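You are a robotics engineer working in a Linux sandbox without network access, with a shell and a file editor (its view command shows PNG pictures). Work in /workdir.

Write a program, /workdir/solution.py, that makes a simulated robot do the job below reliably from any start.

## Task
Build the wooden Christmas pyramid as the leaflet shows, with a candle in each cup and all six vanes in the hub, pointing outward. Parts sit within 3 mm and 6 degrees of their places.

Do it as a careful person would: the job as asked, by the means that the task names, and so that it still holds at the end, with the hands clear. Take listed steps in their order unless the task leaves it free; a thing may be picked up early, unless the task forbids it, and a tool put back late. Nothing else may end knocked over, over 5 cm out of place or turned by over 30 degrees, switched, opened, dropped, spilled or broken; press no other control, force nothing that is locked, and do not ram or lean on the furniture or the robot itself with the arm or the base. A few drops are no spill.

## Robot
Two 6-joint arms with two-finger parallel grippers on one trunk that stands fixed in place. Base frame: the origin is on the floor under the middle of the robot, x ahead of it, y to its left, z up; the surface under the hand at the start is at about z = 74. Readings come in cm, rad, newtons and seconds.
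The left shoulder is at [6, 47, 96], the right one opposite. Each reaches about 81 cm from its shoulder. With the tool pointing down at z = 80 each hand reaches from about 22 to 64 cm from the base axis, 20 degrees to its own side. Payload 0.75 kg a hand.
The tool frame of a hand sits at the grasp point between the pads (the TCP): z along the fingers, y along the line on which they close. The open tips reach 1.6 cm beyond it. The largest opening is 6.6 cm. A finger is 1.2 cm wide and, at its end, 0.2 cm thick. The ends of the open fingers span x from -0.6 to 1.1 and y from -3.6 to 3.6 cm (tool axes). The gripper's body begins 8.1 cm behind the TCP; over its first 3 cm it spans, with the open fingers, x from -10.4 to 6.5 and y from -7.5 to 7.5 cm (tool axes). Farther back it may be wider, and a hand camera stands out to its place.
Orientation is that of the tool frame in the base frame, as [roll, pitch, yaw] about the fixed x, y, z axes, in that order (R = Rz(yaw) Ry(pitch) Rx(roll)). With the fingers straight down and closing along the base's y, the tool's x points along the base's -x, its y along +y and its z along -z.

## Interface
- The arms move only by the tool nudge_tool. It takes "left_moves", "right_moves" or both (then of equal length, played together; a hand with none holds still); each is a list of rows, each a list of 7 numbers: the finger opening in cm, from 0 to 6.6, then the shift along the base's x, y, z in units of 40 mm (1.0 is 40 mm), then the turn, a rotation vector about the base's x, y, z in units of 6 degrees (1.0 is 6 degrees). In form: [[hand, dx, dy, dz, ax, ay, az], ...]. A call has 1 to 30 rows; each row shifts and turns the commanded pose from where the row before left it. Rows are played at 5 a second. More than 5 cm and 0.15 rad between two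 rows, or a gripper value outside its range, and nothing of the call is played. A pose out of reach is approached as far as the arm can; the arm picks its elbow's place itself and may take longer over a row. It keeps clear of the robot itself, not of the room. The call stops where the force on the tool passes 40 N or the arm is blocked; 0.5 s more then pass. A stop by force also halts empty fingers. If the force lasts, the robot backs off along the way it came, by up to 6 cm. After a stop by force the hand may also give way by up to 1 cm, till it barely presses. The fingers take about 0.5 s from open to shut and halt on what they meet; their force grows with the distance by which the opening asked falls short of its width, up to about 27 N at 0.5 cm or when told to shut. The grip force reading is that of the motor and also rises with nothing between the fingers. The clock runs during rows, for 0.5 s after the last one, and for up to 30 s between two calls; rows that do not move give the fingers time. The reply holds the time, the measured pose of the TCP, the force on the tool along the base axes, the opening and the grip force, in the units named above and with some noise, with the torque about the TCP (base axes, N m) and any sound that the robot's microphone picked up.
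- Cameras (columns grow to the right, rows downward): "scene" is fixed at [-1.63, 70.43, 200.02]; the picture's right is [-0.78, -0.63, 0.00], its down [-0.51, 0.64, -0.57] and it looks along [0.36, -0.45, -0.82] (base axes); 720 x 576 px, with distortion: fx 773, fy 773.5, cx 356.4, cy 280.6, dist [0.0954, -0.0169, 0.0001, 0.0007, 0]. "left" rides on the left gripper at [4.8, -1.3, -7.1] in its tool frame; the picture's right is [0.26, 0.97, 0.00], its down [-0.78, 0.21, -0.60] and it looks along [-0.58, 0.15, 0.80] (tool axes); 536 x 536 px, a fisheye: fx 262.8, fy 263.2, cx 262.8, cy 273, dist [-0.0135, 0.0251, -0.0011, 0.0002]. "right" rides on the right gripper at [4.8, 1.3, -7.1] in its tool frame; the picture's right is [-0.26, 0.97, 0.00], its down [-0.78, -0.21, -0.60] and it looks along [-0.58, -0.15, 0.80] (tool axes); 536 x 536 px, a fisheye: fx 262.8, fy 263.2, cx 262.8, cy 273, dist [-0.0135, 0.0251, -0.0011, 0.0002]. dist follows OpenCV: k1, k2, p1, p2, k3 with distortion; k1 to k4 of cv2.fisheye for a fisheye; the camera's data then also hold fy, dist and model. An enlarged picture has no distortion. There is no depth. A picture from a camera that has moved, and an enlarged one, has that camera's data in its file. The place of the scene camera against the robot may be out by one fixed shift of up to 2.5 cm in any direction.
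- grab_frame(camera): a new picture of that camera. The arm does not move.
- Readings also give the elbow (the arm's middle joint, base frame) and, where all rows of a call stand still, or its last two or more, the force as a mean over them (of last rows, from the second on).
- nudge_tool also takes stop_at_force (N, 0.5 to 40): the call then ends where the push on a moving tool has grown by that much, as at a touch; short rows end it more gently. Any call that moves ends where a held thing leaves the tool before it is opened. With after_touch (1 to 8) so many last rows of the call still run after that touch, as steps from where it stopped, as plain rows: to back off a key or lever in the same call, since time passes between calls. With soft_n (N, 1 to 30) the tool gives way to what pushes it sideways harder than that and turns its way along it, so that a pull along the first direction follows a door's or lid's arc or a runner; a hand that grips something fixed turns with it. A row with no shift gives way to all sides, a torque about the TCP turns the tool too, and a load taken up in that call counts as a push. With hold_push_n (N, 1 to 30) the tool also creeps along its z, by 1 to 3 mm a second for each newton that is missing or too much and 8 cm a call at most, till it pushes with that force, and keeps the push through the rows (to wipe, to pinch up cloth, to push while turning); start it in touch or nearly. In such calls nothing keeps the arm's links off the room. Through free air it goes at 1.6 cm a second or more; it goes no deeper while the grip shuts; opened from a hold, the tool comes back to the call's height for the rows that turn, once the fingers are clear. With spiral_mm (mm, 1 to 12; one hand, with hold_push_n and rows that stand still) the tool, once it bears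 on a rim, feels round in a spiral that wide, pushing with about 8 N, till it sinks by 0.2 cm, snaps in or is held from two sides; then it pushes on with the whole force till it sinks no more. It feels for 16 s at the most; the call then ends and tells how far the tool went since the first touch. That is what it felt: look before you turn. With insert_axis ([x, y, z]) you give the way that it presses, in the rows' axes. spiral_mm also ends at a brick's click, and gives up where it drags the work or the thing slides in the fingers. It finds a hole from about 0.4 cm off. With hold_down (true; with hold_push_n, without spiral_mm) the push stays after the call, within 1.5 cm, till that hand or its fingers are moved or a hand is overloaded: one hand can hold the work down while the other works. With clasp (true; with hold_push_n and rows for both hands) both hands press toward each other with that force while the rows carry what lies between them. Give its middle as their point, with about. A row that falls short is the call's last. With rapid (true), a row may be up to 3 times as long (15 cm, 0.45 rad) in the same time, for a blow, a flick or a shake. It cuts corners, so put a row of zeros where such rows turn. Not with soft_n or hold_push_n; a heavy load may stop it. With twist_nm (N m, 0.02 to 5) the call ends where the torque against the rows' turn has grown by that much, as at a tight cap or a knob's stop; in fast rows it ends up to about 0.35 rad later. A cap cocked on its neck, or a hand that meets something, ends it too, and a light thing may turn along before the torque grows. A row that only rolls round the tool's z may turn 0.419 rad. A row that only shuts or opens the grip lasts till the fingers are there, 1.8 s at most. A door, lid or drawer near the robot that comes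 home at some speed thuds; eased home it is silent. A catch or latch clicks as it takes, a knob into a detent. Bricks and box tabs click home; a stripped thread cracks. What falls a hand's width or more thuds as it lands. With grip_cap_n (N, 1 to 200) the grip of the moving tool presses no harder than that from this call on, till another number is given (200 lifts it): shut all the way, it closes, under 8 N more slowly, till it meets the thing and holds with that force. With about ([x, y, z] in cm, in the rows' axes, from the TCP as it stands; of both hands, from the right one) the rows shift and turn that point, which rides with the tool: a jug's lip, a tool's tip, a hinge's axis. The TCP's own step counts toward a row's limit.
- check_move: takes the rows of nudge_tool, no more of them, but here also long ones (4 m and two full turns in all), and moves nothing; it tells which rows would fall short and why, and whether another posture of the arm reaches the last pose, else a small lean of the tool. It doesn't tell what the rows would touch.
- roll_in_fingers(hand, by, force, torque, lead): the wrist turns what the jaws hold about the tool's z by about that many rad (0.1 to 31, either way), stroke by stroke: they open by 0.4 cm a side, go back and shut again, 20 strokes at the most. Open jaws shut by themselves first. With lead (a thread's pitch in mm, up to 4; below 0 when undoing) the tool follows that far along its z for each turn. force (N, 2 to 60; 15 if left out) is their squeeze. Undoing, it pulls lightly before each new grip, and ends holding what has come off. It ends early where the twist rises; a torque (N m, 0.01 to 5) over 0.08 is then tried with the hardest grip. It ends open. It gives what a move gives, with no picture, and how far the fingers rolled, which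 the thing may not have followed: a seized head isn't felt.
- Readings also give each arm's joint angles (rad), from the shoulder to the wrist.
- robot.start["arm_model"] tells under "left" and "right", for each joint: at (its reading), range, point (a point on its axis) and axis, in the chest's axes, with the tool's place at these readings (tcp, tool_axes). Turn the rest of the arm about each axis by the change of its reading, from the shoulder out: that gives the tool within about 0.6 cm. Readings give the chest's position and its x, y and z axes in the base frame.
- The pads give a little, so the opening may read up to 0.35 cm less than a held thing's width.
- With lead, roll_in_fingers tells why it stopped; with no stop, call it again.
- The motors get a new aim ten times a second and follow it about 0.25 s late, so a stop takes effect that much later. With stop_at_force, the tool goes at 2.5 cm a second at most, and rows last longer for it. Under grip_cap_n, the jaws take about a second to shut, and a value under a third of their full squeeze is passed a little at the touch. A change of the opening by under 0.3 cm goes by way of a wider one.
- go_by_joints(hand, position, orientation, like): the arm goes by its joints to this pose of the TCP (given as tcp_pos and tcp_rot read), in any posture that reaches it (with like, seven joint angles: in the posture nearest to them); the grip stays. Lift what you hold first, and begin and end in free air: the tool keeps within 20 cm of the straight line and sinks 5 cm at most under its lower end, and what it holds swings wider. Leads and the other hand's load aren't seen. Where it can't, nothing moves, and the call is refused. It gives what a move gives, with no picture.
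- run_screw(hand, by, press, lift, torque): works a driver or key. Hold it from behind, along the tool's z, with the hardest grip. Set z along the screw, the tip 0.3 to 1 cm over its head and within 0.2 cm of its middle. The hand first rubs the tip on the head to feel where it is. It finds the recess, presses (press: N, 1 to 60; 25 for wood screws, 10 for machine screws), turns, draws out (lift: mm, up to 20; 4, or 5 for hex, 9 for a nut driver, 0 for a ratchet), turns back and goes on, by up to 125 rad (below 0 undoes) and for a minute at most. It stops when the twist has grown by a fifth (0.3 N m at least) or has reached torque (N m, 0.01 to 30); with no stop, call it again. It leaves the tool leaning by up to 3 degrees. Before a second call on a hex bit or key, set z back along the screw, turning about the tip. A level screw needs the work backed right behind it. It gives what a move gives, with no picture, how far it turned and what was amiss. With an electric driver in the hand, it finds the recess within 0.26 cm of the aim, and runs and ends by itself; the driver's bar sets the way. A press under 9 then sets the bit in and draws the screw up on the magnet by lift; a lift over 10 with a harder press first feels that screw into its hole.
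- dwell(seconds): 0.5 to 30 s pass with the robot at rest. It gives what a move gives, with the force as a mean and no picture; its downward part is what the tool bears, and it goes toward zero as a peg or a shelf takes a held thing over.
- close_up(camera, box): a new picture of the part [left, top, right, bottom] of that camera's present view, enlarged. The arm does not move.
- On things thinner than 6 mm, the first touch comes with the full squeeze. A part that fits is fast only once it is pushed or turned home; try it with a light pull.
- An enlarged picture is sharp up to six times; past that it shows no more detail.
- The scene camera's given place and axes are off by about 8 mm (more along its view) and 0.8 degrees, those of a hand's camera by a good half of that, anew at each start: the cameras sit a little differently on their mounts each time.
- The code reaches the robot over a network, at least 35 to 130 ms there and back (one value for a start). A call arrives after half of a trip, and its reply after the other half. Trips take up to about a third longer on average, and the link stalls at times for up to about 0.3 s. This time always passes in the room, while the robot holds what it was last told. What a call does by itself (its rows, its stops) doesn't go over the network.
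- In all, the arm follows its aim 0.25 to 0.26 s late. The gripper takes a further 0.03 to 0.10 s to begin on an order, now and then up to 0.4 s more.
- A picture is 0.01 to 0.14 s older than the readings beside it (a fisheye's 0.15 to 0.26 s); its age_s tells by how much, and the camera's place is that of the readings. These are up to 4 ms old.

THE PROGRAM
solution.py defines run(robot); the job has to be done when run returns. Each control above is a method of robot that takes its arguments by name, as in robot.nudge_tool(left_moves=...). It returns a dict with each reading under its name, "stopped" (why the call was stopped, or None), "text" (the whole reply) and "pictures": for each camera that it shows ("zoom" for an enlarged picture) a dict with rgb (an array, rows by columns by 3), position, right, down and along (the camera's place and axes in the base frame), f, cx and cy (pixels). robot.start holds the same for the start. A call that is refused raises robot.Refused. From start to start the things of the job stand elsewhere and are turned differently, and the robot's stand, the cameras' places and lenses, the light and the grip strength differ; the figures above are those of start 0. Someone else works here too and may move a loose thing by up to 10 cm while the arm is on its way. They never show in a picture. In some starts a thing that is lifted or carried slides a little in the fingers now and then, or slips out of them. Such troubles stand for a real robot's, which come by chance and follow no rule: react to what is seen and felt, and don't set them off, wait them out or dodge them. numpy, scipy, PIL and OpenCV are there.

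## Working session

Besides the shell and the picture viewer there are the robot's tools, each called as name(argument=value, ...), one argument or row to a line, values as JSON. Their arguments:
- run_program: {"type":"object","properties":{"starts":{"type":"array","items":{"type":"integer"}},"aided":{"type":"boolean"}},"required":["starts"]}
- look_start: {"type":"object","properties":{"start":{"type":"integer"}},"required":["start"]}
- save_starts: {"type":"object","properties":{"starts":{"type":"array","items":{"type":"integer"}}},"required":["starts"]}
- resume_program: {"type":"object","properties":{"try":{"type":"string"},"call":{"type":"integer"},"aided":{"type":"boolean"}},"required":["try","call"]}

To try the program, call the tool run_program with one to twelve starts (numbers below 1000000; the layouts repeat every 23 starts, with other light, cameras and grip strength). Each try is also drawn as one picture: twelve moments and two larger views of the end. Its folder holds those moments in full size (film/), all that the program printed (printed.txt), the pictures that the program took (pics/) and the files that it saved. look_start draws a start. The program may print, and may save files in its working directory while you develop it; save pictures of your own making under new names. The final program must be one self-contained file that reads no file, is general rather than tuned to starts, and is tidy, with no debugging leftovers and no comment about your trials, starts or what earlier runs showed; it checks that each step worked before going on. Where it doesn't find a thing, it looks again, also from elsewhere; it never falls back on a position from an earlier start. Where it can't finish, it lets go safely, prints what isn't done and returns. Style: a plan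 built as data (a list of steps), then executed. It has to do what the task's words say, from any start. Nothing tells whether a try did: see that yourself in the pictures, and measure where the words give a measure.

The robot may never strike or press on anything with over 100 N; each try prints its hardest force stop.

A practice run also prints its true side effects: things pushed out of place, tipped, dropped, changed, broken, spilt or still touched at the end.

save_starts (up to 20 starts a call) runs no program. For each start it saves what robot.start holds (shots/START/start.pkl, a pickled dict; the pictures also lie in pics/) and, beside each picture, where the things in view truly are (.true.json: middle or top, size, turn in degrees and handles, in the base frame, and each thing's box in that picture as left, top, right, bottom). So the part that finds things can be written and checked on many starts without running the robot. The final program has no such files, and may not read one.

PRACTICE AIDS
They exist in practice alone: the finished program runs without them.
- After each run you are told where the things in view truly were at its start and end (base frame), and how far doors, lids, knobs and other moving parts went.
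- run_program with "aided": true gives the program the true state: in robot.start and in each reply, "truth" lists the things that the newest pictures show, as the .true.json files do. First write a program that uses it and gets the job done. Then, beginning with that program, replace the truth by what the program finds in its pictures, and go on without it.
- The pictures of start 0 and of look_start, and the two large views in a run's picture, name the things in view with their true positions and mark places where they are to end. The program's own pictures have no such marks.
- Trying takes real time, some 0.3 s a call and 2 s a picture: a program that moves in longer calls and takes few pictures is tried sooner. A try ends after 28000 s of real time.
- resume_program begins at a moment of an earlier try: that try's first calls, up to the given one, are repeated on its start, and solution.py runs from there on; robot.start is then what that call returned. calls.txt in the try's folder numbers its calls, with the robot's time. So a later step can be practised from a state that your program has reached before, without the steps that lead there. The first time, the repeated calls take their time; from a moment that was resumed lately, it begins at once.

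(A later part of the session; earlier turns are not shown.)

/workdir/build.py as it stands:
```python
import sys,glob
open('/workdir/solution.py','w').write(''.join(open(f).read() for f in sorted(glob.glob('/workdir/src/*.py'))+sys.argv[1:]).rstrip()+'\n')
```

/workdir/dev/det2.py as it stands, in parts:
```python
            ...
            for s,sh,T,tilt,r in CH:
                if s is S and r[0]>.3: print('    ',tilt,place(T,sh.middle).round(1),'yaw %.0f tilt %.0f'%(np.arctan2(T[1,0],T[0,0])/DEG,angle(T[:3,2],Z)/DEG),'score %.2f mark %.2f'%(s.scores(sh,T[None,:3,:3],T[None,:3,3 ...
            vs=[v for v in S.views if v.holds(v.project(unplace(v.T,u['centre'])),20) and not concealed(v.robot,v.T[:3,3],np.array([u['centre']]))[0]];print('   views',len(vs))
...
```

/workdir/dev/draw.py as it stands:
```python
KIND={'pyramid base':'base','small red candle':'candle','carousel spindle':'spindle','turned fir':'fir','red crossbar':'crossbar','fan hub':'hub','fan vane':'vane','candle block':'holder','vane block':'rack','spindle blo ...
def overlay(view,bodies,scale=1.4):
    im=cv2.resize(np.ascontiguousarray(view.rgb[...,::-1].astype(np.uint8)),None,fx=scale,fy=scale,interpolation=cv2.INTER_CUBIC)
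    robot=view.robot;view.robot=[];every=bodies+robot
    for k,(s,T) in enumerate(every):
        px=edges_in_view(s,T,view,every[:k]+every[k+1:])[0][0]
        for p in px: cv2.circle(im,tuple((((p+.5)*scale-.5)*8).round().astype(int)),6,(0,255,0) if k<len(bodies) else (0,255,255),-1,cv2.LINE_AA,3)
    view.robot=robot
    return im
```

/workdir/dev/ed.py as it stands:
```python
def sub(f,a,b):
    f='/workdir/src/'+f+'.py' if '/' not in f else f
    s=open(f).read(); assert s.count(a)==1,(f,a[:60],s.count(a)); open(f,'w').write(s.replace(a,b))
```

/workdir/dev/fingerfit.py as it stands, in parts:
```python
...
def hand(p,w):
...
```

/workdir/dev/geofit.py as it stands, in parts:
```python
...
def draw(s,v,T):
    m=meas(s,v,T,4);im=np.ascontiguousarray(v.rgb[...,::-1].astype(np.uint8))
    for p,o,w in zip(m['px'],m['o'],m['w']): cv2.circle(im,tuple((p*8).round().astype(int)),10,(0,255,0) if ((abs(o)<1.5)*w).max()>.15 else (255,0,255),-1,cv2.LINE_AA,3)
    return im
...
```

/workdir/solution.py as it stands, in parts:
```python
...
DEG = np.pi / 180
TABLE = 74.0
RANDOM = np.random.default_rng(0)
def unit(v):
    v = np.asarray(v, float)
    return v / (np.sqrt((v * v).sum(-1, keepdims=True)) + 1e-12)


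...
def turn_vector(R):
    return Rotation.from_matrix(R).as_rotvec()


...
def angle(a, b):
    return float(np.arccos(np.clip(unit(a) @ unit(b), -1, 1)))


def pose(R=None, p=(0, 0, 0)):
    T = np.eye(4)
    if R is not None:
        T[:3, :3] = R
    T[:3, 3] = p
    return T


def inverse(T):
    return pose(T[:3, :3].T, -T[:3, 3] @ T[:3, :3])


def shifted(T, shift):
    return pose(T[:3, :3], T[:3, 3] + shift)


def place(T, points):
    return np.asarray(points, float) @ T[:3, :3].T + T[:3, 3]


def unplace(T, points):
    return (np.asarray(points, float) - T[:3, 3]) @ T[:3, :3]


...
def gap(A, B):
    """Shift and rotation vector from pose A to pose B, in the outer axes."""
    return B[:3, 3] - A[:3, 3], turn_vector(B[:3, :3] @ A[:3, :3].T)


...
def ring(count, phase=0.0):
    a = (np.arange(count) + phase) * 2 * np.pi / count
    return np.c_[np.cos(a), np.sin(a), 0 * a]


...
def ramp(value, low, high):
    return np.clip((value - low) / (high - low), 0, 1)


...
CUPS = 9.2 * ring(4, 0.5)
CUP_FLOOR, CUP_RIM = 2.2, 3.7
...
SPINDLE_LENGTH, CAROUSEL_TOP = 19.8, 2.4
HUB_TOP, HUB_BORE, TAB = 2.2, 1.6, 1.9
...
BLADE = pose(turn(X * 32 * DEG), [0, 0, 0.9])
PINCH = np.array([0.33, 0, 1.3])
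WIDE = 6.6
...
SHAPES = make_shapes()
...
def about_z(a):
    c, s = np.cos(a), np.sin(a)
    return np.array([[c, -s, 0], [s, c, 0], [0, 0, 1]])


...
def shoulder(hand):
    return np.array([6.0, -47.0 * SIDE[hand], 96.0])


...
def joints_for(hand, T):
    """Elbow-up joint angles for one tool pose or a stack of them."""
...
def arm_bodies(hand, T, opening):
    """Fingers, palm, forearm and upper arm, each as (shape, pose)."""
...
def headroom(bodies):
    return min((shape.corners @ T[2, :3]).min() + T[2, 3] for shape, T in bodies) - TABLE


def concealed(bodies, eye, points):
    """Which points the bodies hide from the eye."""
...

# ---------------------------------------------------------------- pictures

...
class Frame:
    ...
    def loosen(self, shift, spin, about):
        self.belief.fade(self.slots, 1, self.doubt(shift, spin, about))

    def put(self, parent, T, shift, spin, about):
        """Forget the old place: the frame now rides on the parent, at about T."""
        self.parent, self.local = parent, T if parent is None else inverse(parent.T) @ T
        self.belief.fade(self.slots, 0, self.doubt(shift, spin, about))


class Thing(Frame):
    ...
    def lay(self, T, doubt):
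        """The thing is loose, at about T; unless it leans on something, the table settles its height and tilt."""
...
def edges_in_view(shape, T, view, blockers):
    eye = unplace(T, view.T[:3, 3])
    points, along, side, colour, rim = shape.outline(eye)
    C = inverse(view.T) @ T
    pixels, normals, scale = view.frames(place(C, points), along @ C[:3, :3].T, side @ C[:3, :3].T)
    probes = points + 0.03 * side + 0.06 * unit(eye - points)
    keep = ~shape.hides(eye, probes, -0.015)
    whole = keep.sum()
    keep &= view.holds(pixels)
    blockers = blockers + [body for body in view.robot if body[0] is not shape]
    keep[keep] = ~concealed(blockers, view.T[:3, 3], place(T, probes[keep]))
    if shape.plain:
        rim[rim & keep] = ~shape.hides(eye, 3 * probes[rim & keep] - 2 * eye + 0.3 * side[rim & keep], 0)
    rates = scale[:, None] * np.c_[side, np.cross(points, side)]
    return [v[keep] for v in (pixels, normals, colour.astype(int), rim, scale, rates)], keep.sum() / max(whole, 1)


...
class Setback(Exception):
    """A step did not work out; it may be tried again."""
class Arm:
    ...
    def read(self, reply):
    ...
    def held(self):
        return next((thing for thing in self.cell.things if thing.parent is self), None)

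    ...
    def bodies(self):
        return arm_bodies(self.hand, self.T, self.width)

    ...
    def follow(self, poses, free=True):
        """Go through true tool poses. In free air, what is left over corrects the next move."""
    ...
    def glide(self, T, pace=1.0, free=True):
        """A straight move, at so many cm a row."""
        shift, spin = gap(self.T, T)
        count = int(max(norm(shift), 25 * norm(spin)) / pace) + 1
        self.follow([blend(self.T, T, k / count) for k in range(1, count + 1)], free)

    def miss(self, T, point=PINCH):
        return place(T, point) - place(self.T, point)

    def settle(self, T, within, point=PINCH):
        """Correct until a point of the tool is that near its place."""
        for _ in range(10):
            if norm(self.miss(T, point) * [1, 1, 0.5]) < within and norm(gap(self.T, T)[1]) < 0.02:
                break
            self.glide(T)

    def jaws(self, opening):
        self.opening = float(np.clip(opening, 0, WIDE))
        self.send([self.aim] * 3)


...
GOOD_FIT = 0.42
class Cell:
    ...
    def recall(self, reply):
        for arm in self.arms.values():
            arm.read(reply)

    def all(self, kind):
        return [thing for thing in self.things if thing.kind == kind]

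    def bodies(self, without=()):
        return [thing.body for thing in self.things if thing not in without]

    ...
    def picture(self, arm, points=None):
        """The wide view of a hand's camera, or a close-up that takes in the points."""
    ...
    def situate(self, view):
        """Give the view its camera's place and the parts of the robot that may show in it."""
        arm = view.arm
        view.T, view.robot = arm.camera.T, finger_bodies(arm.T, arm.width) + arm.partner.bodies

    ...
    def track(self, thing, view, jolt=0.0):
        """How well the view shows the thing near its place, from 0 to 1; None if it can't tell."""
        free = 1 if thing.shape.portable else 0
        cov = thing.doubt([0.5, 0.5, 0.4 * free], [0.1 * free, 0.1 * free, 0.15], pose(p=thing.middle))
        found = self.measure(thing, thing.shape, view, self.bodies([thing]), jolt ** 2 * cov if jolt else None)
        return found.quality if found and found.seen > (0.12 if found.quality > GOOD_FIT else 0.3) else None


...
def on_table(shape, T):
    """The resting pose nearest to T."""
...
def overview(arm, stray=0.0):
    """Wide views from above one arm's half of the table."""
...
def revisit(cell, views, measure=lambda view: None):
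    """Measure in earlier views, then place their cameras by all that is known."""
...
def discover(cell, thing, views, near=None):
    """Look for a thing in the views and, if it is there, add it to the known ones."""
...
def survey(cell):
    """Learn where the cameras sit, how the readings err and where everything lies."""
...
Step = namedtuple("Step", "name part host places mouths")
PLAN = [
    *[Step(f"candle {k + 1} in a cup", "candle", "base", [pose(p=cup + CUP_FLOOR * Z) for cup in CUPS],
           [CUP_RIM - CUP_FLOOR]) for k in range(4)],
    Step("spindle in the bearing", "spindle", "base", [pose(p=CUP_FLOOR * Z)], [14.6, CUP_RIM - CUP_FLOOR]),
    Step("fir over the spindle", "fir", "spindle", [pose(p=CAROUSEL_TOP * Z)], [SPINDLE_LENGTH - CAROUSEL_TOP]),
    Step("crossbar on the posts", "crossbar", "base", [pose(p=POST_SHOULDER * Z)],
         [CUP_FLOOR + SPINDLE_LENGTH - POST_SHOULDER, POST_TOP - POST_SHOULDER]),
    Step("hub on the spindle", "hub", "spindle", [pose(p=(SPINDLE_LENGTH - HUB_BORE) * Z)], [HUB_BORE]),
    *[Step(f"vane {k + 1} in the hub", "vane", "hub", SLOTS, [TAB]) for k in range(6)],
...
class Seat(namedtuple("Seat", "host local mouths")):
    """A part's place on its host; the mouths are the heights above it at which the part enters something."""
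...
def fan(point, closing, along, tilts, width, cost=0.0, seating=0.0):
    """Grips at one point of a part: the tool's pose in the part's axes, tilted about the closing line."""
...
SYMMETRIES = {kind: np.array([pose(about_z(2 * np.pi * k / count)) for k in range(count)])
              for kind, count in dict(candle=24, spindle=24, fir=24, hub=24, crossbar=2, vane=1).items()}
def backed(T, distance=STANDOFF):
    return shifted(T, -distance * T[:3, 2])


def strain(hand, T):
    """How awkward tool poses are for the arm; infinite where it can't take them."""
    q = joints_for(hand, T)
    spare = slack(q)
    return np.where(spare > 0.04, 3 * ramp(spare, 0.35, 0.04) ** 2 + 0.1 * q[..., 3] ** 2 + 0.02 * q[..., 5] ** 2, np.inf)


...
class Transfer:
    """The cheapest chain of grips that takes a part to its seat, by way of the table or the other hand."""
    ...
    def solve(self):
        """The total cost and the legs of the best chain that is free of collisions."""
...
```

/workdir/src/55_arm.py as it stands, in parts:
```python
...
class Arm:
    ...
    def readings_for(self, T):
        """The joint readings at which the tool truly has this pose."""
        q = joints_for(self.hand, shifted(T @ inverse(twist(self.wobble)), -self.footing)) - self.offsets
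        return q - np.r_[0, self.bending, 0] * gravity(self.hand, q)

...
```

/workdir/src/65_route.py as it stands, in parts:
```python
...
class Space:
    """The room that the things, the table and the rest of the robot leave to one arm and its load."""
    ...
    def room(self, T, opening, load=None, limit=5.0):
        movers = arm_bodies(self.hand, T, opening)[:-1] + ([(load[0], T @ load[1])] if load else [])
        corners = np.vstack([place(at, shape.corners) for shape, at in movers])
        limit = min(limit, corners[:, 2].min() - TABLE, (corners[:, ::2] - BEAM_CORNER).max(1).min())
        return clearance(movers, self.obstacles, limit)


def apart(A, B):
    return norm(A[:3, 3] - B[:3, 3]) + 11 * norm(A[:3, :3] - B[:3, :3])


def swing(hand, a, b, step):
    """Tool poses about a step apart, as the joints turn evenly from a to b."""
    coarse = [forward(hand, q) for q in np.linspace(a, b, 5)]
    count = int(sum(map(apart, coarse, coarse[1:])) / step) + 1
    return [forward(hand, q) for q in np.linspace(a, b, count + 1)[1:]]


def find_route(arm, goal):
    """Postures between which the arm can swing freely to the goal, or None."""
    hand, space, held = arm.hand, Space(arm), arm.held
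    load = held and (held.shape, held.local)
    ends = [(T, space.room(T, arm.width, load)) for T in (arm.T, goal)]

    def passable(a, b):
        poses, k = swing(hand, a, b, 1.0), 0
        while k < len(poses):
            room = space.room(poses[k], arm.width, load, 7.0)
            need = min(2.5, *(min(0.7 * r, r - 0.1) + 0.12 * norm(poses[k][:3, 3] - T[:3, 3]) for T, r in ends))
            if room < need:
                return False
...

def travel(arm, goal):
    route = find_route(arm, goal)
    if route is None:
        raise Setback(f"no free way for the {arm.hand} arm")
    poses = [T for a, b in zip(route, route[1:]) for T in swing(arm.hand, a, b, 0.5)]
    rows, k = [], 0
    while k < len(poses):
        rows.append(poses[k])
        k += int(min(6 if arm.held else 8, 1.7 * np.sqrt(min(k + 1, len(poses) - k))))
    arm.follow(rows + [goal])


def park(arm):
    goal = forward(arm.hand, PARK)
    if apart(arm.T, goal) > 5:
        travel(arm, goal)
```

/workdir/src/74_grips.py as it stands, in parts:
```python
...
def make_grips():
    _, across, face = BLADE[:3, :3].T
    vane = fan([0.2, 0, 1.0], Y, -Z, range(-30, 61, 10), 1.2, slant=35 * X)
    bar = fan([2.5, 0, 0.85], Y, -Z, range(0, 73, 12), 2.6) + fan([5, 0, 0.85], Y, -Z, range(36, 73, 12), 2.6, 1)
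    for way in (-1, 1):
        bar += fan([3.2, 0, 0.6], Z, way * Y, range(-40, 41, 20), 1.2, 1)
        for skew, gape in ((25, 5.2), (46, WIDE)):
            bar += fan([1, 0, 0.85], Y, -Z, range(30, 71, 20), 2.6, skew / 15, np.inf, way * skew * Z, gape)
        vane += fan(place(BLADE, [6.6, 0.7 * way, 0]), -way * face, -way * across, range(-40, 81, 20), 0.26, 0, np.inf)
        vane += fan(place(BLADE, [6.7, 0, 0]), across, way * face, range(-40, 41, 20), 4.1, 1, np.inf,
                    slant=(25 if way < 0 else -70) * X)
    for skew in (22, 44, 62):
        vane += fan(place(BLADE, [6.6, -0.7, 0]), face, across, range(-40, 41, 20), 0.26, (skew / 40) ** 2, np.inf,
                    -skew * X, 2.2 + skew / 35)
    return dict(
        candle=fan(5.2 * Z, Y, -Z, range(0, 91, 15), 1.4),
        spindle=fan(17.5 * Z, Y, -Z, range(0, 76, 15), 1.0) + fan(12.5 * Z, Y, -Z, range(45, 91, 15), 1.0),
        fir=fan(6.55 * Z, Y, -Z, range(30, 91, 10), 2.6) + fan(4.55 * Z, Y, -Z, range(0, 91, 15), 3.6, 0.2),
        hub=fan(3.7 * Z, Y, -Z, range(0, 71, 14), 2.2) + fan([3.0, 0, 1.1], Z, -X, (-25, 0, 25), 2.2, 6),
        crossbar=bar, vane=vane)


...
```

```bash
cd /workdir; python3 - <<'E'
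exec(open('dev/ed.py').read())
sub('74_grips','''        vane += fan(place(BLADE, [6.7, 0, 0]), across, way * face, range(-40, 41, 20), 4.1, 1, np.inf,
                    slant=(25 if way < 0 else -70) * X)
''','''    vane += fan(place(BLADE, [6.7, 0, 0]), across, -face, range(-40, 41, 20), 4.1, 1, np.inf, slant=25 * X)
    vane += fan(place(BLADE, [3.6, 0, 0.05]), across, face, range(-30, 31, 15), 2.45, 1, np.inf, slant=-70 * X)
''')
sub('45_belief',"keep.sum() / max(whole, 1)","keep.sum() / np.clip(whole, 1, 200)")
s=open('src/65_route.py').read()
s=s.replace("    load = held and (held.shape, held.local)\n","    load, width = held and (held.shape, held.local), max(arm.width, arm.opening)\n").replace("arm.width, load","width, load")
i=s.index("def travel(");j=s.index("def park(")
s=s[:i]+'''def travel(arm, goal, short=0.0):
    """Go to the goal through free air, or as far as where the tool is so many cm short of it."""
    route = find_route(arm, goal)
    if route is None:
        raise Setback(f"no free way for the {arm.hand} arm")
    poses = [T for a, b in zip(route, route[1:]) for T in swing(arm.hand, a, b, 0.5)]
    while poses and norm(poses[-1][:3, 3] - goal[:3, 3]) < short:
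        poses.pop()
    rows, k = [], 0
    while k < len(poses):
        rows.append(poses[k])
        k += int(min(6 if arm.held else 8, 1.7 * np.sqrt(min(k + 1, len(poses) - k))))
    if rows:
        arm.follow(rows + poses[-1:])


'''+s[j:]
open('src/65_route.py','w').write(s)
sub('73_seat','''    Step("fir over the spindle", "fir", "spindle", [pose(p=CAROUSEL_TOP * Z)], [SPINDLE_LENGTH - CAROUSEL_TOP]),''','''    Step("fir over the spindle", "fir", "base", [pose(p=(CUP_FLOOR + CAROUSEL_TOP) * Z)],
         [SPINDLE_LENGTH - CAROUSEL_TOP]),''')
sub('73_seat','''"hub", "spindle", [pose(p=(SPINDLE_LENGTH - HUB_BORE) * Z)]''','''"hub", "base", [pose(p=(CUP_FLOOR + SPINDLE_LENGTH - HUB_BORE) * Z)]''')
E
cat > src/78_look.py <<'E'
# ---------------------------------------------------------------- looking at the work

class Lost(Setback):
    """A thing is not where it was."""

    def __init__(self, thing):
        super().__init__(f"the {thing.kind} is not where it was")
        self.thing = thing


SIGHT = unit([0, -0.35, 1])
SEATED_PLAY = {"spindle": (0.02, [0.015, 0.015, 0]), "hub": (0.04, [0.015, 0.015, 0.04]), "fir": (0.05, 0.015)}


def viewpoints(arm, points, others=(), keep_off=(), reach=(15, 30), rise=0.4):
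    """Tool poses from which the camera sees the points, across the other lines of sight; best first."""
    middle, mount, space = points.mean(0), arm.camera.local, Space(arm)
    space.obstacles += list(keep_off)
    turns = Rotation.from_quat(RANDOM.normal(size=(6000, 4))).as_matrix()
    rays, distances = turns @ mount[:3, :3] @ SIGHT, RANDOM.uniform(*reach, len(turns))
    eyes, tools = middle - rays * distances[:, None], np.tile(np.eye(4), (len(turns), 1, 1))
    tools[:, :3, :3], tools[:, :3, 3] = turns, eyes - turns @ mount[:3, 3]
    costs = strain(arm.hand, tools) + distances / 15 + 3 * (rays[:, 2] + rise) ** 2 + 9 * (rays[:, 2] > -0.1)
    for eye in others:
        costs += 3 * (rays @ unit(middle - eye)) ** 2
    found = []
    for k in np.argsort(costs)[:150]:
        if costs[k] < (sorted(found)[2][0] if len(found) > 2 else 12) and space.room(tools[k], WIDE, limit=4) > 3.5:
            found.append((costs[k] + 6 * concealed(space.obstacles, eyes[k], points).mean(), k))
    return [tools[k] for _, k in sorted(found)[:3]]


def go_and_watch(arm, points, **options):
    """Take an empty hand to where it sees the points; tell whether there is such a place."""
    arm.opening = WIDE
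    goal = next((T for T in viewpoints(arm, points, **options) if find_route(arm, T)), None)
    if goal is not None:
        travel(arm, goal)
    return goal is not None


def sight(arms, things, points=None, jolt=1.0):
    """Close-ups by these hands that bring the things' places up to date; one that is plainly gone is lost."""
    points = place(things[0].T, things[0].shape.corners) if points is None else points
    for thing in things:
        if thing.grip:
            thing.loosen(0.01, 0.004, thing.parent.T @ pose(p=PINCH))
        elif thing.seat:
            thing.loosen(*SEATED_PLAY.get(thing.kind, (0.01, 0.005)), thing.T)
        else:
            thing.loosen([0.05, 0.05, 0], 0.003 * Z, pose(p=thing.middle))
    marks = {thing: [] for thing in things}
    for arm in arms:
        view = arm.cell.picture(arm, points)
        for thing in things:
            marks[thing].append(arm.cell.track(thing, view, jolt))
    for thing in things:
        told = [mark for mark in marks[thing] if mark is not None]
        if told and max(told) < GOOD_FIT:
            raise Lost(thing)


def rides_on(thing, host):
    return thing is host or isinstance(thing.parent, Thing) and rides_on(thing.parent, host)


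def find_again(cell, thing):
    """Look for a thing around its last place, and then all over the table."""
    last, views = thing.T, []
    riders = [other for other in cell.things if rides_on(other, thing) and other is not thing]
    spot = np.r_[thing.middle[:2], TABLE + 1]
    free = sorted((arm for arm in cell.arms.values() if not arm.held), key=lambda arm: norm(shoulder(arm.hand) - spot))
    fence = [(shape, shifted(T, 8 * way)) for shape, T in [t.body for t in [thing, *riders]] for way in ring(6)]
    park(free[0].partner)
    for _ in range(3):
        if go_and_watch(free[0], spot + 7 * ring(8), others=[view.T[:3, 3] for view in views], keep_off=fence,
                        reach=(24, 42), rise=0.85):
            views.append(cell.picture(free[0]))
    for stray in (None, 0, 1):
        if stray is not None:
            views = [view for arm in free for view in overview(arm, stray)] + views[-3:]
        known, cell.things = cell.things, [other for other in cell.things if other not in [thing, *riders]]
        revisit(cell, views, lambda view: [cell.track(other, view) for other in cell.things])
        if discover(cell, thing, views, spot if stray is None else None):
            if riders:
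                thing.local = min((thing.local @ pose(about_z(way)) for way in (0, np.pi)), key=lambda T: apart(T, last))
                thing.lay(thing.T, 0.2)
            cell.things += riders
            return
        cell.things = known
    cell.things = [other for other in cell.things if other not in [thing, *riders]]
    raise Setback(f"the {thing.kind} is nowhere to be seen")


E
cat > src/80_skills.py <<'E'
# ---------------------------------------------------------------- handling parts

def approach(arm, goal, thing):
    """Go to a pose near a thing, with a look on the way whether it is still there."""
    if norm(arm.T[:3, 3] - goal[:3, 3]) > 14:
        travel(arm, goal, 9)
        expected = thing.T
        sight([arm], [thing], jolt=2.0)
        if apart(expected, thing.T) > 3 and not thing.seat:
            raise Setback(f"the {thing.kind} has moved")
    travel(arm, goal)


def grasp(leg, thing, hold):
    """Close the jaws on a thing; hold is the tool's pose in the thing's axes."""
    arm, grip = leg.arm, leg.grip
    skewed = leg.action == "pick" and grip.skew.trace() < 3.99
    arm.opening = grip.gape
    approach(arm, backed(thing.T @ hold), thing)
    sight([arm], [thing])
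    if norm(arm.miss(backed(thing.T @ hold))) > 1.5 or apart(arm.T, backed(thing.T @ hold)) > 9:
        raise Setback(f"the {thing.kind} has moved")
    arm.glide(backed(thing.T @ hold, 2.2))
    sight([arm], [thing])
    arm.glide(thing.T @ hold, 0.5, False)
    arm.settle(thing.T @ hold, 0.08)
    if skewed:
        for opening, rise in ((1.6, 0), (1.2, 0.2), (0.8, 0.4), (0.4, 0.5)):
            arm.opening = opening + grip.width - 0.26
            arm.glide(shifted(thing.T @ hold, rise * (thing.kind == "vane") * Z), free=False)
    arm.jaws(0)
    if arm.width < 0.05 or not skewed and abs(arm.width + 0.13 - grip.width) > 0.4:
        thing.failures.append((arm, grip.T))
        arm.jaws(grip.gape)
        arm.glide(backed(arm.T))
        raise Setback(f"the jaws missed the {thing.kind}")
    T = arm.T @ inverse(grip.T if skewed or len(SYMMETRIES[thing.kind]) > 1 else hold)
    if thing.kind == "hub":
        T = arm.T @ inverse(hold)
    thing.put(arm, T, np.array([0.15, 0.06, 0.15]) * (1 + 2 * skewed), np.array([0.02, 0.04, 0.02]) * (1 + 3 * skewed),
              arm.T @ pose(p=PINCH))
    thing.grip, thing.seat = grip, None


def let_go(arm, gape):
    """Ease off, open the jaws and draw back."""
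    arm.follow([arm.T], False)
    arm.jaws(arm.width + 0.5)
    arm.opening = gape
    arm.glide(backed(arm.T), 0.7)


def pick(leg, thing):
    park(leg.arm.partner)
    grasp(leg, thing, inverse(thing.T) @ leg.tool)
    leg.arm.glide(shifted(leg.arm.T, LIFT * Z), 0.5)
    sight([leg.arm], [thing])


def hand_over(leg, thing):
    hold = inverse(leg.tool @ thing.local) @ leg.taker.tool
    park(leg.arm.partner)
    travel(leg.arm, leg.tool)
    sight([leg.arm], [thing])
    grasp(leg.taker, thing, hold)
    let_go(leg.arm, leg.grip.gape)
    sight([leg.arm, leg.taker.arm], [thing])


def lower(arm, tool_at, height, to, step):
    """Go down in steps, each of which is also the most that the hand presses; tell whether it got there."""
    stalls = 0
    while height() > to and stalls < 2:
        before = height()
        aim = max(before - step, to - 0.25)
        arm.glide(tool_at(aim), 0.15 + step / 8, False)
        stalls = stalls + 1 if before - height() < 0.3 * (before - aim) else 0
    return height() <= to


def set_down(leg, thing):
    arm = leg.arm
    park(arm.partner)
    travel(arm, shifted(leg.tool, LIFT * Z))
    view = arm.cell.picture(arm)
    for other in arm.cell.things:
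        arm.cell.track(other, view, 1.0 if other is thing else 0.0)
    down = shifted(leg.tool, -headroom([(thing.shape, leg.tool @ thing.local)]) * Z)
    arm.glide(shifted(down, 0.5 * Z), 0.6)
    lower(arm, lambda h: shifted(down, h * Z), lambda: headroom([thing.body]), -0.5, 0.3)
    thing.grip = None
    thing.lay(on_table(thing.shape, thing.T, 1), 0.2 if leg.grip.slant.trace() > 3.99 else 0.8)
    let_go(arm, leg.grip.gape)
    sight([arm], [thing], jolt=2.0)


class Insertion:
    """Takes a held part into its seat, watched by the other hand."""

    def __init__(self, leg, thing):
        self.arm, self.seat, self.thing = leg.arm, leg.taker, thing
        self.home = inverse(self.seat.host.T) @ leg.tool @ thing.local
        self.tip = thing.shape.low[2] * Z
        self.guides = self.arm.cell.all("spindle") if thing.kind in ("fir", "crossbar", "hub") else []
        self.eyes, self.probe = [self.arm], np.zeros(3)

    def part_at(self, height):
        """The part's pose so high above its seat; at the spindle's top it follows the spindle's lean."""
        T = self.seat.host.T @ self.home @ pose(p=height * Z + self.probe)
        for spindle in self.guides:
            off = unplace(T, place(spindle.T, SPINDLE_LENGTH * Z)) * [1, 1, 0] + self.probe
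            T = T @ pose(p=off * ramp(self.seat.mouths[0] - height, 3.0, 1.0))
        return T

    def tool_at(self, height):
        return self.part_at(height) @ inverse(self.thing.local)

    def height(self):
        return unplace(self.seat.T, place(self.thing.T, self.tip))[2] - self.tip[2]

    def around(self, height, radius):
        return place(self.part_at(height), self.tip + radius * ring(8))

    def look(self, mouth):
        points = np.vstack([place(self.thing.T, self.thing.shape.corners), self.around(mouth - 2, 3)])
        if self.seat.host.shape.portable:
            points = np.vstack([points, place(self.seat.host.T, self.seat.host.shape.corners)])
        points = points[norm(points - place(self.part_at(mouth), self.tip), axis=1) < 9.5]
        sight(self.eyes, [self.seat.host, self.thing, *self.guides], points)

    def line_up(self, mouth, above):
        for _ in range(3):
            self.arm.settle(self.tool_at(mouth + above), 0.15)
            self.look(mouth)
            above = 0.5
            if norm(self.arm.miss(self.tool_at(mouth + above), place(self.thing.local, self.tip))) < 0.4:
                break
        self.arm.settle(self.tool_at(mouth + 0.25), 0.04, place(self.thing.local, self.tip))

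    def enter(self, mouth, above):
        for attempt in range(7):
            self.probe = 0.08 * ring(5)[2 * attempt % 5] * (attempt > 1)
            self.line_up(mouth, 0.5 if attempt else above)
            if lower(self.arm, self.tool_at, self.height, mouth - 0.6, 0.35):
                return
        raise Setback(f"the {self.thing.kind} does not go in")

    def run(self):
        arm, thing, first = self.arm, self.thing, self.seat.mouths[0]
        park(arm.partner)
        approach(arm, self.tool_at(first + 2), self.seat.host)
        way = [self.tool_at(h) for h in np.arange(0, first + 2, 4)] + [backed(self.tool_at(0))]
        if go_and_watch(arm.partner, np.vstack([self.around(mouth + 0.3, 1.2) for mouth in self.seat.mouths[-1:]]),
                        others=[arm.camera.T[:3, 3]], keep_off=[b for T in way for b in arm_bodies(arm.hand, T, WIDE)]):
            self.eyes.append(arm.partner)
        for mouth in self.seat.mouths:
            lower(arm, self.tool_at, self.height, mouth + 2.5, 4)
            self.enter(mouth, min(self.height() - mouth, 2))
        lower(arm, self.tool_at, self.height, 1.2, 4)
        lower(arm, self.tool_at, self.height, -1.5, 0.45)
        gape, thing.grip, thing.seat = thing.grip.gape, None, self.seat
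        thing.put(self.seat.host, self.seat.host.T @ self.home, [0.06, 0.06, 0.3], 0.03, thing.T)
        let_go(arm, gape)
        sight(self.eyes, [thing, self.seat.host])


ACTIONS = {"pick": pick, "pass": hand_over, "lay": set_down, "seat": lambda leg, thing: Insertion(leg, thing).run()}


E
cat > src/90_run.py <<'E'
# ---------------------------------------------------------------- working through the plan

def free_seats(cell, step):
    host = cell.all(step.host)[0]
    taken = [thing.seat.local for thing in cell.all(step.part) if thing.seat]
    seats = [Seat(host, local, step.mouths) for local in step.places if not any(local is T for T in taken)]
    return seats if host.shape.portable else [max(seats, key=lambda seat: seat.T[0, 3])]


def advance(cell, step):
    """Do the next leg of a step."""
    loose = [thing for thing in cell.all(step.part) if not thing.seat]
    loose = [thing for thing in loose if thing.grip] or loose
    best = (np.inf, [], None)
    for thing in loose:
        if best[0] > 5:
            best = min(best, (*Transfer(cell, thing, free_seats(cell, step)).solve(), thing), key=lambda v: v[0])
    _, legs, thing = best
    if not legs:
        raise Setback(f"no way to bring a {step.part} to its place")
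    ACTIONS[legs[0].action](legs[0], thing)


def undone(cell):
    """The steps whose parts are not in their seats."""
    seated, steps = [thing.kind for thing in cell.things if thing.seat], []
    for step in PLAN:
        if step.part in seated:
            seated.remove(step.part)
        else:
            steps.append(step)
    return steps


def recover(cell, setback):
    lost = [setback.thing] if isinstance(setback, Lost) else []
    for arm in cell.arms.values():
        thing = arm.held
        if thing and arm.width < 0.05:
            thing.grip = None
            thing.lay(on_table(thing.shape, thing.T), 2)
            lost = [thing]
    for thing in lost:
        if not thing.grip and not thing.seat:
            find_again(cell, thing)


def build(cell):
    setbacks = 0
    while undone(cell) and setbacks < 4:
        try:
            advance(cell, undone(cell)[0])
        except Setback as setback:
            print("setback:", setback)
            setbacks += 1
            recover(cell, setback)


def run(robot):
    cell = Cell(robot)
    survey(cell)
    build(cell)
E
cat > dev/dbg.py <<'E'
import pickle,time,os,sys,traceback
np.set_printoptions(precision=2,suppress=True,linewidth=200)
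class D: calls=0; pics=0; truth={}; view=None; marks=[]; cell=None; resume=None; stop=None; limit=3000; t0=time.time(); out=None; raw=True
def log(*a):
    if D.out is None: D.out=open('log.txt','w',buffering=1)
    _print(f'[{D.calls}]',*a,file=D.out)
_print=print
def print(*a): log('PRINT',*a);_print(*a)
def wrap(owner,name):
    old=owner[name] if isinstance(owner,dict) else getattr(owner,name)
    def deco(f):
        new=lambda *a,**k:f(old,*a,**k)
        owner.__setitem__(name,new) if isinstance(owner,dict) else setattr(owner,name,new)
    return deco
G=globals()
class Enough(Exception): pass
def flush():
    v=D.view
    if v is None: return
    D.view=None
    if D.marks or v.fisheye:
        if D.marks: D.cell.situate(v)
        im=overlay(v,D.cell.bodies(),1);cv2.putText(im,f'{v.n} '+' '.join(D.marks)[:70],(4,16),0,.45,(255,255,255),1,cv2.LINE_AA)
        os.makedirs('o',exist_ok=True);cv2.imwrite(f'o/{v.n}.jpg',im);log('  look',v.n,v.arm.hand[0],*D.marks)
    D.marks=[]
@wrap(Cell,'call')
def _(old,cell,name,**k):
    D.cell=cell;flush()
    if time.time()-D.t0>D.limit or os.path.exists('/tmp/stop'): raise Enough
    D.calls+=1;r=old(cell,name,**k)
    if r.get('truth'): D.truth=r['truth']
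    if r.get('stopped'): log('STOPPED',r['stopped'])
    for line in r['text'].split('\n'):
        if 'sound' in line.lower() or 'heard' in line.lower(): log('SOUND',line[:200])
    return r
@wrap(Cell,'picture')
def _(old,cell,*a):
    v=old(cell,*a);v.n=D.calls;D.view=v;return v
@wrap(Cell,'track')
def _(old,cell,t,view,*a):
    A=inverse(view.arm.camera.T)@t.T;m=old(cell,t,view,*a);B=inverse(view.arm.camera.T)@t.T
    if view is D.view and (m is not None or not view.fisheye): D.marks.append(f"{t.kind[:3]}:"+('-' if m is None else f"{m*100:.0f}/{norm(place(A,t.shape.middle)-place(B,t.shape.middle))*10:.1f}mm/{norm(gap(A,B)[1])/DEG:.1f}d"))
    return m
def force(arm): return np.array(arm.cell.reply[arm.hand+'_force'])
@wrap(Arm,'settle')
def _(old,arm,T,within,point=PINCH):
    c=D.calls;old(arm,T,within,point);flush()
    if D.calls>c: log('  settle',D.calls-c,arm.miss(T,point)*10)
@wrap(Arm,'jaws')
def _(old,arm,o):
    p=place(arm.T,PINCH);old(arm,o);log('  jaws',arm.hand[0],round(o,2),arm.width,'moved',(place(arm.T,PINCH)-p)*10,force(arm))
@wrap(Arm,'glide')
def _(old,arm,T,pace=1.0,free=True):
    p=place(arm.T,PINCH);old(arm,T,pace,free)
    if not free: log('   went',((place(arm.T,PINCH)-p)*10).round(1),'miss',(arm.miss(T)*10).round(1),'F',force(arm))
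@wrap(G,'lower')
def _(old,arm,tool_at,height,to,step,*a):
    h=height();r=old(arm,tool_at,height,to,step,*a)
    if h>to: log('  lower %.2f -> %.2f (%.2f)'%(h,height(),to),r)
    return r
def true_of(t):
    c=[u for u in D.truth if KIND[u['name']]==t.kind]
    return min(c,key=lambda u:norm(t.middle-u['centre'])) if c else None
def state(t):
    u=true_of(t);s='' if u is None else f"TRUE {u['centre']} yaw {u['yaw']} tilt {u['tilt']}"
    if t.seat: E=inverse(t.seat.T)@t.T;s+=f" seat err {E[:3,3]*10} tilt {angle(E[:3,2],Z)/DEG:.1f}"
    return f"{t.kind} est {t.middle} tilt {angle(t.T[:3,2],Z)/DEG:.0f} {s}"
for _n in list(ACTIONS):
    @wrap(ACTIONS,_n)
    def _(old,leg,t):
        log('==',leg.action,t.kind,leg.arm.hand,'w',leg.grip.width,'tilt %.0f'%(angle(leg.tool[:3,2],-Z)/DEG),'camup'*int(leg.tool[2,0]>.1),'skew %.0f'%(norm(turn_vector(leg.grip.skew[:3,:3]))/DEG),'q',joints_for(leg.arm.hand,leg.tool),'t',D.cell.reply['t'],'real %.0f cpu %.0f'%(time.time()-D.t0,time.process_time()))
        try: old(leg,t)
        finally: flush();log('  ->',state(t))
SHARED={**{('s',k):s for k,s in SHAPES.items()},**{('p',st.part,i,j):p for j,st in enumerate(PLAN) for i,p in enumerate(st.places)}}
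class P(pickle.Pickler):
    def persistent_id(s,o):
        if o is D.cell.robot: return ('robot',)
        if isinstance(o,type) and G.get(o.__name__) is o: return ('c',o.__name__)
        return next((k for k,v in SHARED.items() if v is o),None)
def load(f,robot=None):
    class U(pickle.Unpickler):
        def persistent_load(s,k): return robot if k[0]=='robot' else G[k[1]] if k[0]=='c' else SHARED[k]
    return U(open(f,'rb')).load()
def snap(cell):
    for a in cell.arms.values(): a.lens.rgb=None
    cell.reply={k:v for k,v in cell.reply.items() if k!='pictures'};os.makedirs('s',exist_ok=True);P(open(f's/{D.calls}.pkl','wb')).dump(cell)
@wrap(G,'advance')
def _(old,cell,step):
    D.cell=cell;snap(cell)
    if D.stop and step.name.startswith(D.stop): raise Enough
    old(cell,step)
@wrap(G,'sight')
def _(old,arms,*a,**k):
    snap(arms[0].cell);return old(arms,*a,**k)
@wrap(G,'run')
def _(old,robot):
    try:
        if robot.start['t']>0:
            D.calls=int(D.resume.split('/')[-1]);cell=load('/workdir/runs/%s/s/%s.pkl'%tuple(D.resume.split('/')),robot)
            log('resumed',cell.reply['t'],robot.start['t']);cell.reply=robot.start;cell.recall(robot.start);D.cell=cell;build(cell)
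        else: old(robot)
    except Enough: log('enough')
    except Exception: log(traceback.format_exc());_print('CRASH',traceback.format_exc()[-300:])
    flush();log('END undone',len(undone(D.cell)),'real %.0f cpu %.0f'%(time.time()-D.t0,time.process_time()))
E
cat > b.sh <<'E'
#!/bin/bash
cd /workdir; echo "$1" > /tmp/opt.py; shift; python3 build.py dev/draw.py dev/dbg.py "$@" /tmp/opt.py; rm -f /tmp/stop; python3 -c "exec(open('solution.py').read())"
E
chmod +x b.sh; python3 - <<'E'
exec(open('dev/ed.py').read())
sub('73_seat','''    *[Step(f"candle {k + 1} in a cup", "candle", "base", [pose(p=cup + CUP_FLOOR * Z) for cup in CUPS],
           [CUP_RIM - CUP_FLOOR]) for k in range(4)],''','''    *[Step(f"candle {k + 1} in a cup", "candle", "base", CUP_SEATS, [CUP_RIM - CUP_FLOOR]) for k in range(4)],''')
sub('73_seat','PLAN = [','CUP_SEATS = [pose(p=cup + CUP_FLOOR * Z) for cup in CUPS]\nPLAN = [')
E
./b.sh "D.stop='candle 3'"
```

```text
(no output)
```

run_program(
  starts=[14],
  aided=true,
)

```text
start 14: the program ran to its end; ended at 219 s after 148 calls; force stops 0; side effects: none; picture: runs/019_start14/film.png
truly, at the start (base frame, cm): pyramid base middle [40.2, 11.8, 83.0], turned -74.0 degrees; small red candle middle [30.1, 44.4, 78.1], turned -83.0 degrees; small red candle middle [30.6, 40.4, 78.1], turned -83.0 degrees; small red candle middle [31.1, 36.5, 78.1], turned -83.0 degrees; small red candle middle [31.6, 32.5, 78.1], turned -83.0 degrees; carousel spindle middle [61.9, 51.2, 83.4], turned 171.0 degrees; turned fir middle [42.2, 47.6, 78.0], turned -52.0 degrees; red crossbar middle [59.2, 19.0, 74.6], turned 99.0 degrees; fan hub middle [55.9, -9.1, 76.6], turned -85.0 degrees; fan vane middle [44.4, -7.6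, 75.0], turned -12.0 degrees; fan vane middle [32.3, -45.8, 75.0], turned -96.0 degrees; fan vane middle [35.4, -17.4, 76.6], turned 3.0 degrees; fan vane middle [47.2, -19.3, 75.0], turned 23.0 degrees; fan vane middle [57.7, -29.2, 75.0], turned 20.0 degrees; fan vane middle [44.0, -36.3, 75.0], turned -34.0 degrees; vane block middle [31.4, -20.2, 75.3], turned -87.0 degrees
truly, at the end (base frame, cm): pyramid base middle [40.2, 11.8, 83.0], turned -74.0 degrees; small red candle middle [44.6, 19.8, 79.8], turned -120.0 degrees; small red candle middle [30.6, 40.4, 78.1], turned -83.0 degrees; small red candle middle [31.1, 36.5, 78.1], turned -83.0 degrees; small red candle middle [48.2, 7.3, 79.8], turned 16.0 degrees; carousel spindle middle [61.9, 51.2, 83.4], turned 171.0 degrees; turned fir middle [42.2, 47.6, 78.0], turned -52.0 degrees; red crossbar middle [59.2, 19.0, 74.6], turned 99.0 degrees; fan hub middle [55.9, -9.1, 76.6], turned -85.0 degrees; fan vane middle [44.4, -7.6, 75.0], turned -12.0 degrees; fan vane middle [32.3, -45.8, 75.0], turned -96.0 degrees; fan vane middle [35.4, -17.4, 76.6], turned 3.0 degrees; fan vane middle [47.2, -19.3, 75.0], turned 23.0 degrees; fan vane middle [57.7, -29.2, 75.0], turned 20.0 degrees; fan vane middle [44.0, -36.3, 75.0], turned -34.0 degrees; candle block middle [30.8, 38.5, 75.0], turned -83.0 degrees
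```

```bash
cd /workdir; tail -n +13 runs/019_start14/log.txt | cut -c1-170 | head -90
```

```text
[40]   look 40 r bas:64/4.0mm/0.3d lea:91/1.5mm/0.1d cro:72/0.2mm/0.0d spi:70/1.6mm/0.2d rac:86/2.6mm/0.2d hub:77/0.9mm/0.1d sta:76/1.8mm/0.1d van:93/0.9mm/0.3d van:75/0.
[44]   look 44 l can:93/0.8mm/0.9d
[47]   look 47 l can:99/1.5mm/0.6d
[50]   look 50 l can:100/0.4mm/0.2d
[51]    went [ -4.4   2.1 -20.5] miss [-0.7 -0.1 -0.7] F [0.4 1.  2.2]
[52]   jaws l 0 1.27 moved [-0.41  0.21 -0.38] [-0.1  1.3  4.3]
[55]   look 55 l can:84/0.7mm/0.6d
[55]   -> candle est [30.93 32.88 81.71] tilt 0 TRUE [31.7, 32.5, 81.6] yaw -83.0 tilt 1
[55] == seat candle left w 1.4 tilt 15 camup skew 0 q [0.66 0.85 1.05 0.27 1.16 1.89] t 98.1 real 66 cpu 11
[58]   look 58 l bas:76/0.9mm/0.1d
[64]   settle 4 [ 1.2  -0.69  0.08]
[66]   look 66 l bas:89/0.4mm/0.2d can:94/0.2mm/0.2d
[68]   look 68 r bas:78/1.8mm/0.4d can:95/1.0mm/0.1d
[69]   settle 1 [ 0.11 -0.05  0.03]
[71]   look 71 l bas:86/0.4mm/0.0d can:96/0.1mm/0.1d
[73]   look 73 r bas:73/0.1mm/0.0d can:95/0.2mm/0.0d
[83]   settle 10 [ 1.67 -0.85  2.17]
[84]    went [ 1.  -0.6 -3.1] miss [ 0.4 -0.  -0.4] F [-5.3  3.5  1.6]
[85]    went [-0.3 -0.2 -2.3] miss [ 0.6  0.1 -1.2] F [1.  0.8 2. ]
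[86]    went [ 0.3  0.3 -2.6] miss [ 0.3 -0.1 -0.8] F [-1.7  1.5  2.3]
[86]   lower 1.53 -> 0.73 (0.90) True
[87]    went [-0.2  0.  -4.1] miss [ 0.5 -0.2 -0.4] F [-1.8  0.6  0.9]
[88]    went [ 0.7 -0.  -1.7] miss [-0.3 -0.2 -2.8] F [-3.2  1.7  1.3]
[89]    went [-0.2 -0.6 -1.3] miss [-0.1  0.4 -3.2] F [-3.8  2.8  4. ]
[90]    went [0.1 0.  0. ] miss [-0.2  0.4 -4.5] F [-8.1  7.7  3.8]
[90]   lower 0.73 -> 0.02 (-1.50) False
[92]   jaws l 1.77 1.76 moved [ 0.84 -0.58  0.07] [ 4.9 -4.  -0.8]
[95]   look 95 l can:98/2.5mm/0.1d bas:92/0.2mm/0.1d
[97]   look 97 r can:100/1.9mm/0.2d bas:74/0.1mm/0.0d
[97]   -> candle est [47.65  7.8  79.83] tilt 0 TRUE [48.2, 7.3, 79.8] yaw 16.0 tilt 0 seat err [0.16 0.09 0.33] tilt 0.3
[97] == pick candle left w 1.4 tilt 16 camup skew 0 q [0.04 0.19 2.32 0.07 0.9  0.12] t 149.5 real 103 cpu 12
[101]   look 101 l can:90/0.6mm/0.7d
[104]   look 104 l can:98/0.8mm/0.2d
[107]   look 107 l can:99/0.4mm/0.1d
[108]    went [ -6.8  -4.  -19.7] miss [-0.1  1.7 -0.6] F [1.  1.4 1.9]
[112]   settle 4 [ 0.49 -0.38 -0.36]
[113]   jaws l 0 1.24 moved [ 0.11  0.55 -0.08] [ 0.2 -0.1  3.4]
[116]   look 116 l can:95/0.3mm/0.8d
[116]   -> candle est [29.3  44.83 81.67] tilt 1 TRUE [30.1, 44.5, 81.6] yaw -83.0 tilt 1
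[116] == seat candle left w 1.4 tilt 15 camup skew 0 q [0.61 0.76 1.22 0.02 1.43 0.1 ] t 178.7 real 123 cpu 12
[119]   look 119 l bas:84/1.2mm/0.3d
[124]   look 124 l bas:94/0.4mm/0.1d can:96/0.1mm/0.3d
[126]   look 126 r bas:87/0.9mm/0.2d can:95/0.7mm/0.2d
[129]   settle 3 [ 0.62  1.15 -0.39]
[131]   look 131 l bas:90/0.1mm/0.1d can:92/0.1mm/0.1d
[133]   look 133 r bas:85/0.4mm/0.1d can:93/0.2mm/0.1d
[134]   settle 1 [ 0.13  0.33 -0.07]
[135]    went [ 0.5  0.4 -4.1] miss [-0.4  0.1  0.6] F [ 0.  -0.5  2. ]
[136]    went [ 0.1  0.3 -2.7] miss [-0.5 -0.2 -0.8] F [-0.7 -0.1  2.8]
[137]    went [-0.1 -0.3 -1.9] miss [-0.4  0.1 -1.6] F [-0.3 -0.7  2.8]
[137]   lower 1.76 -> 0.88 (0.90) True
[138]    went [-0.1  0.2 -4.4] miss [-0.3 -0.1 -0.1] F [ 1.4 -1.8  1.9]
[139]    went [-0.3  0.2 -3.6] miss [ 0.  -0.3 -0.9] F [-2.1  0.9  1.2]
[140]    went [-0.2 -0.2 -0.6] miss [ 0.2 -0.1 -3.9] F [-0.6  0.1  7.6]
[141]    went [0. 0. 0.] miss [ 0.2 -0.1 -4.5] F [-0.9  0.   8.8]
[141]   lower 0.88 -> 0.02 (-1.50) False
[143]   jaws l 1.74 1.72 moved [0.04 0.51 0.13] [-3.   2.2  0.2]
[146]   look 146 l can:99/2.3mm/0.1d bas:85/0.7mm/0.2d
[148]   look 148 r can:95/1.7mm/0.1d bas:83/0.3mm/0.0d
[148]   -> candle est [44.06 20.29 79.82] tilt 0 TRUE [44.6, 19.8, 79.8] yaw -120.0 tilt 0 seat err [0.2  0.38 0.28] tilt 0.1
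[148] enough
[148] END undone 12 real 160 cpu 13
```

```bash
cd /workdir; cat >> dev/dbg.py <<'E'
@wrap(Arm,'follow')
def _(old,arm,poses,*a,**k):
    q,aim,w=arm.q,arm.aim,np.r_[force(arm),arm.cell.reply[arm.hand+'_moment']]
    try: old(arm,poses,*a,**k)
    finally: pickle.dump((D.calls,arm.hand,a,q,arm.readings_for(poses[-1]),arm.q,aim,D.sent,w,np.r_[force(arm),arm.cell.reply[arm.hand+'_moment']],arm.cell.reply['t']),open('moves.pkl','ab'))
@wrap(Arm,'send')
def _(old,arm,aims,**k):
    D.sent=aims[-1];return old(arm,aims,**k)
E
cat > lg.sh <<'E'
#!/bin/bash
# lg.sh RUN : short summary
for d in /workdir/runs/$1_start*; do echo "## $(basename $d)"; grep -E "==|PRINT|STOPPED|SOUND|END|Error|seat err" $d/log.txt | sed -e 's/ q \[.*\] t/ t/' -e 's/ real.*cpu.*[0-9]$//' -e 's/est \[[^]]*\] tilt [0-9]* //' -e 's/skew 0//' -e 's/  */ /g' | cut -c1-${2:-130}; done
E
chmod +x lg.sh; ./b.sh "D.stop='vane 3'"
```

```text
(no output)
```

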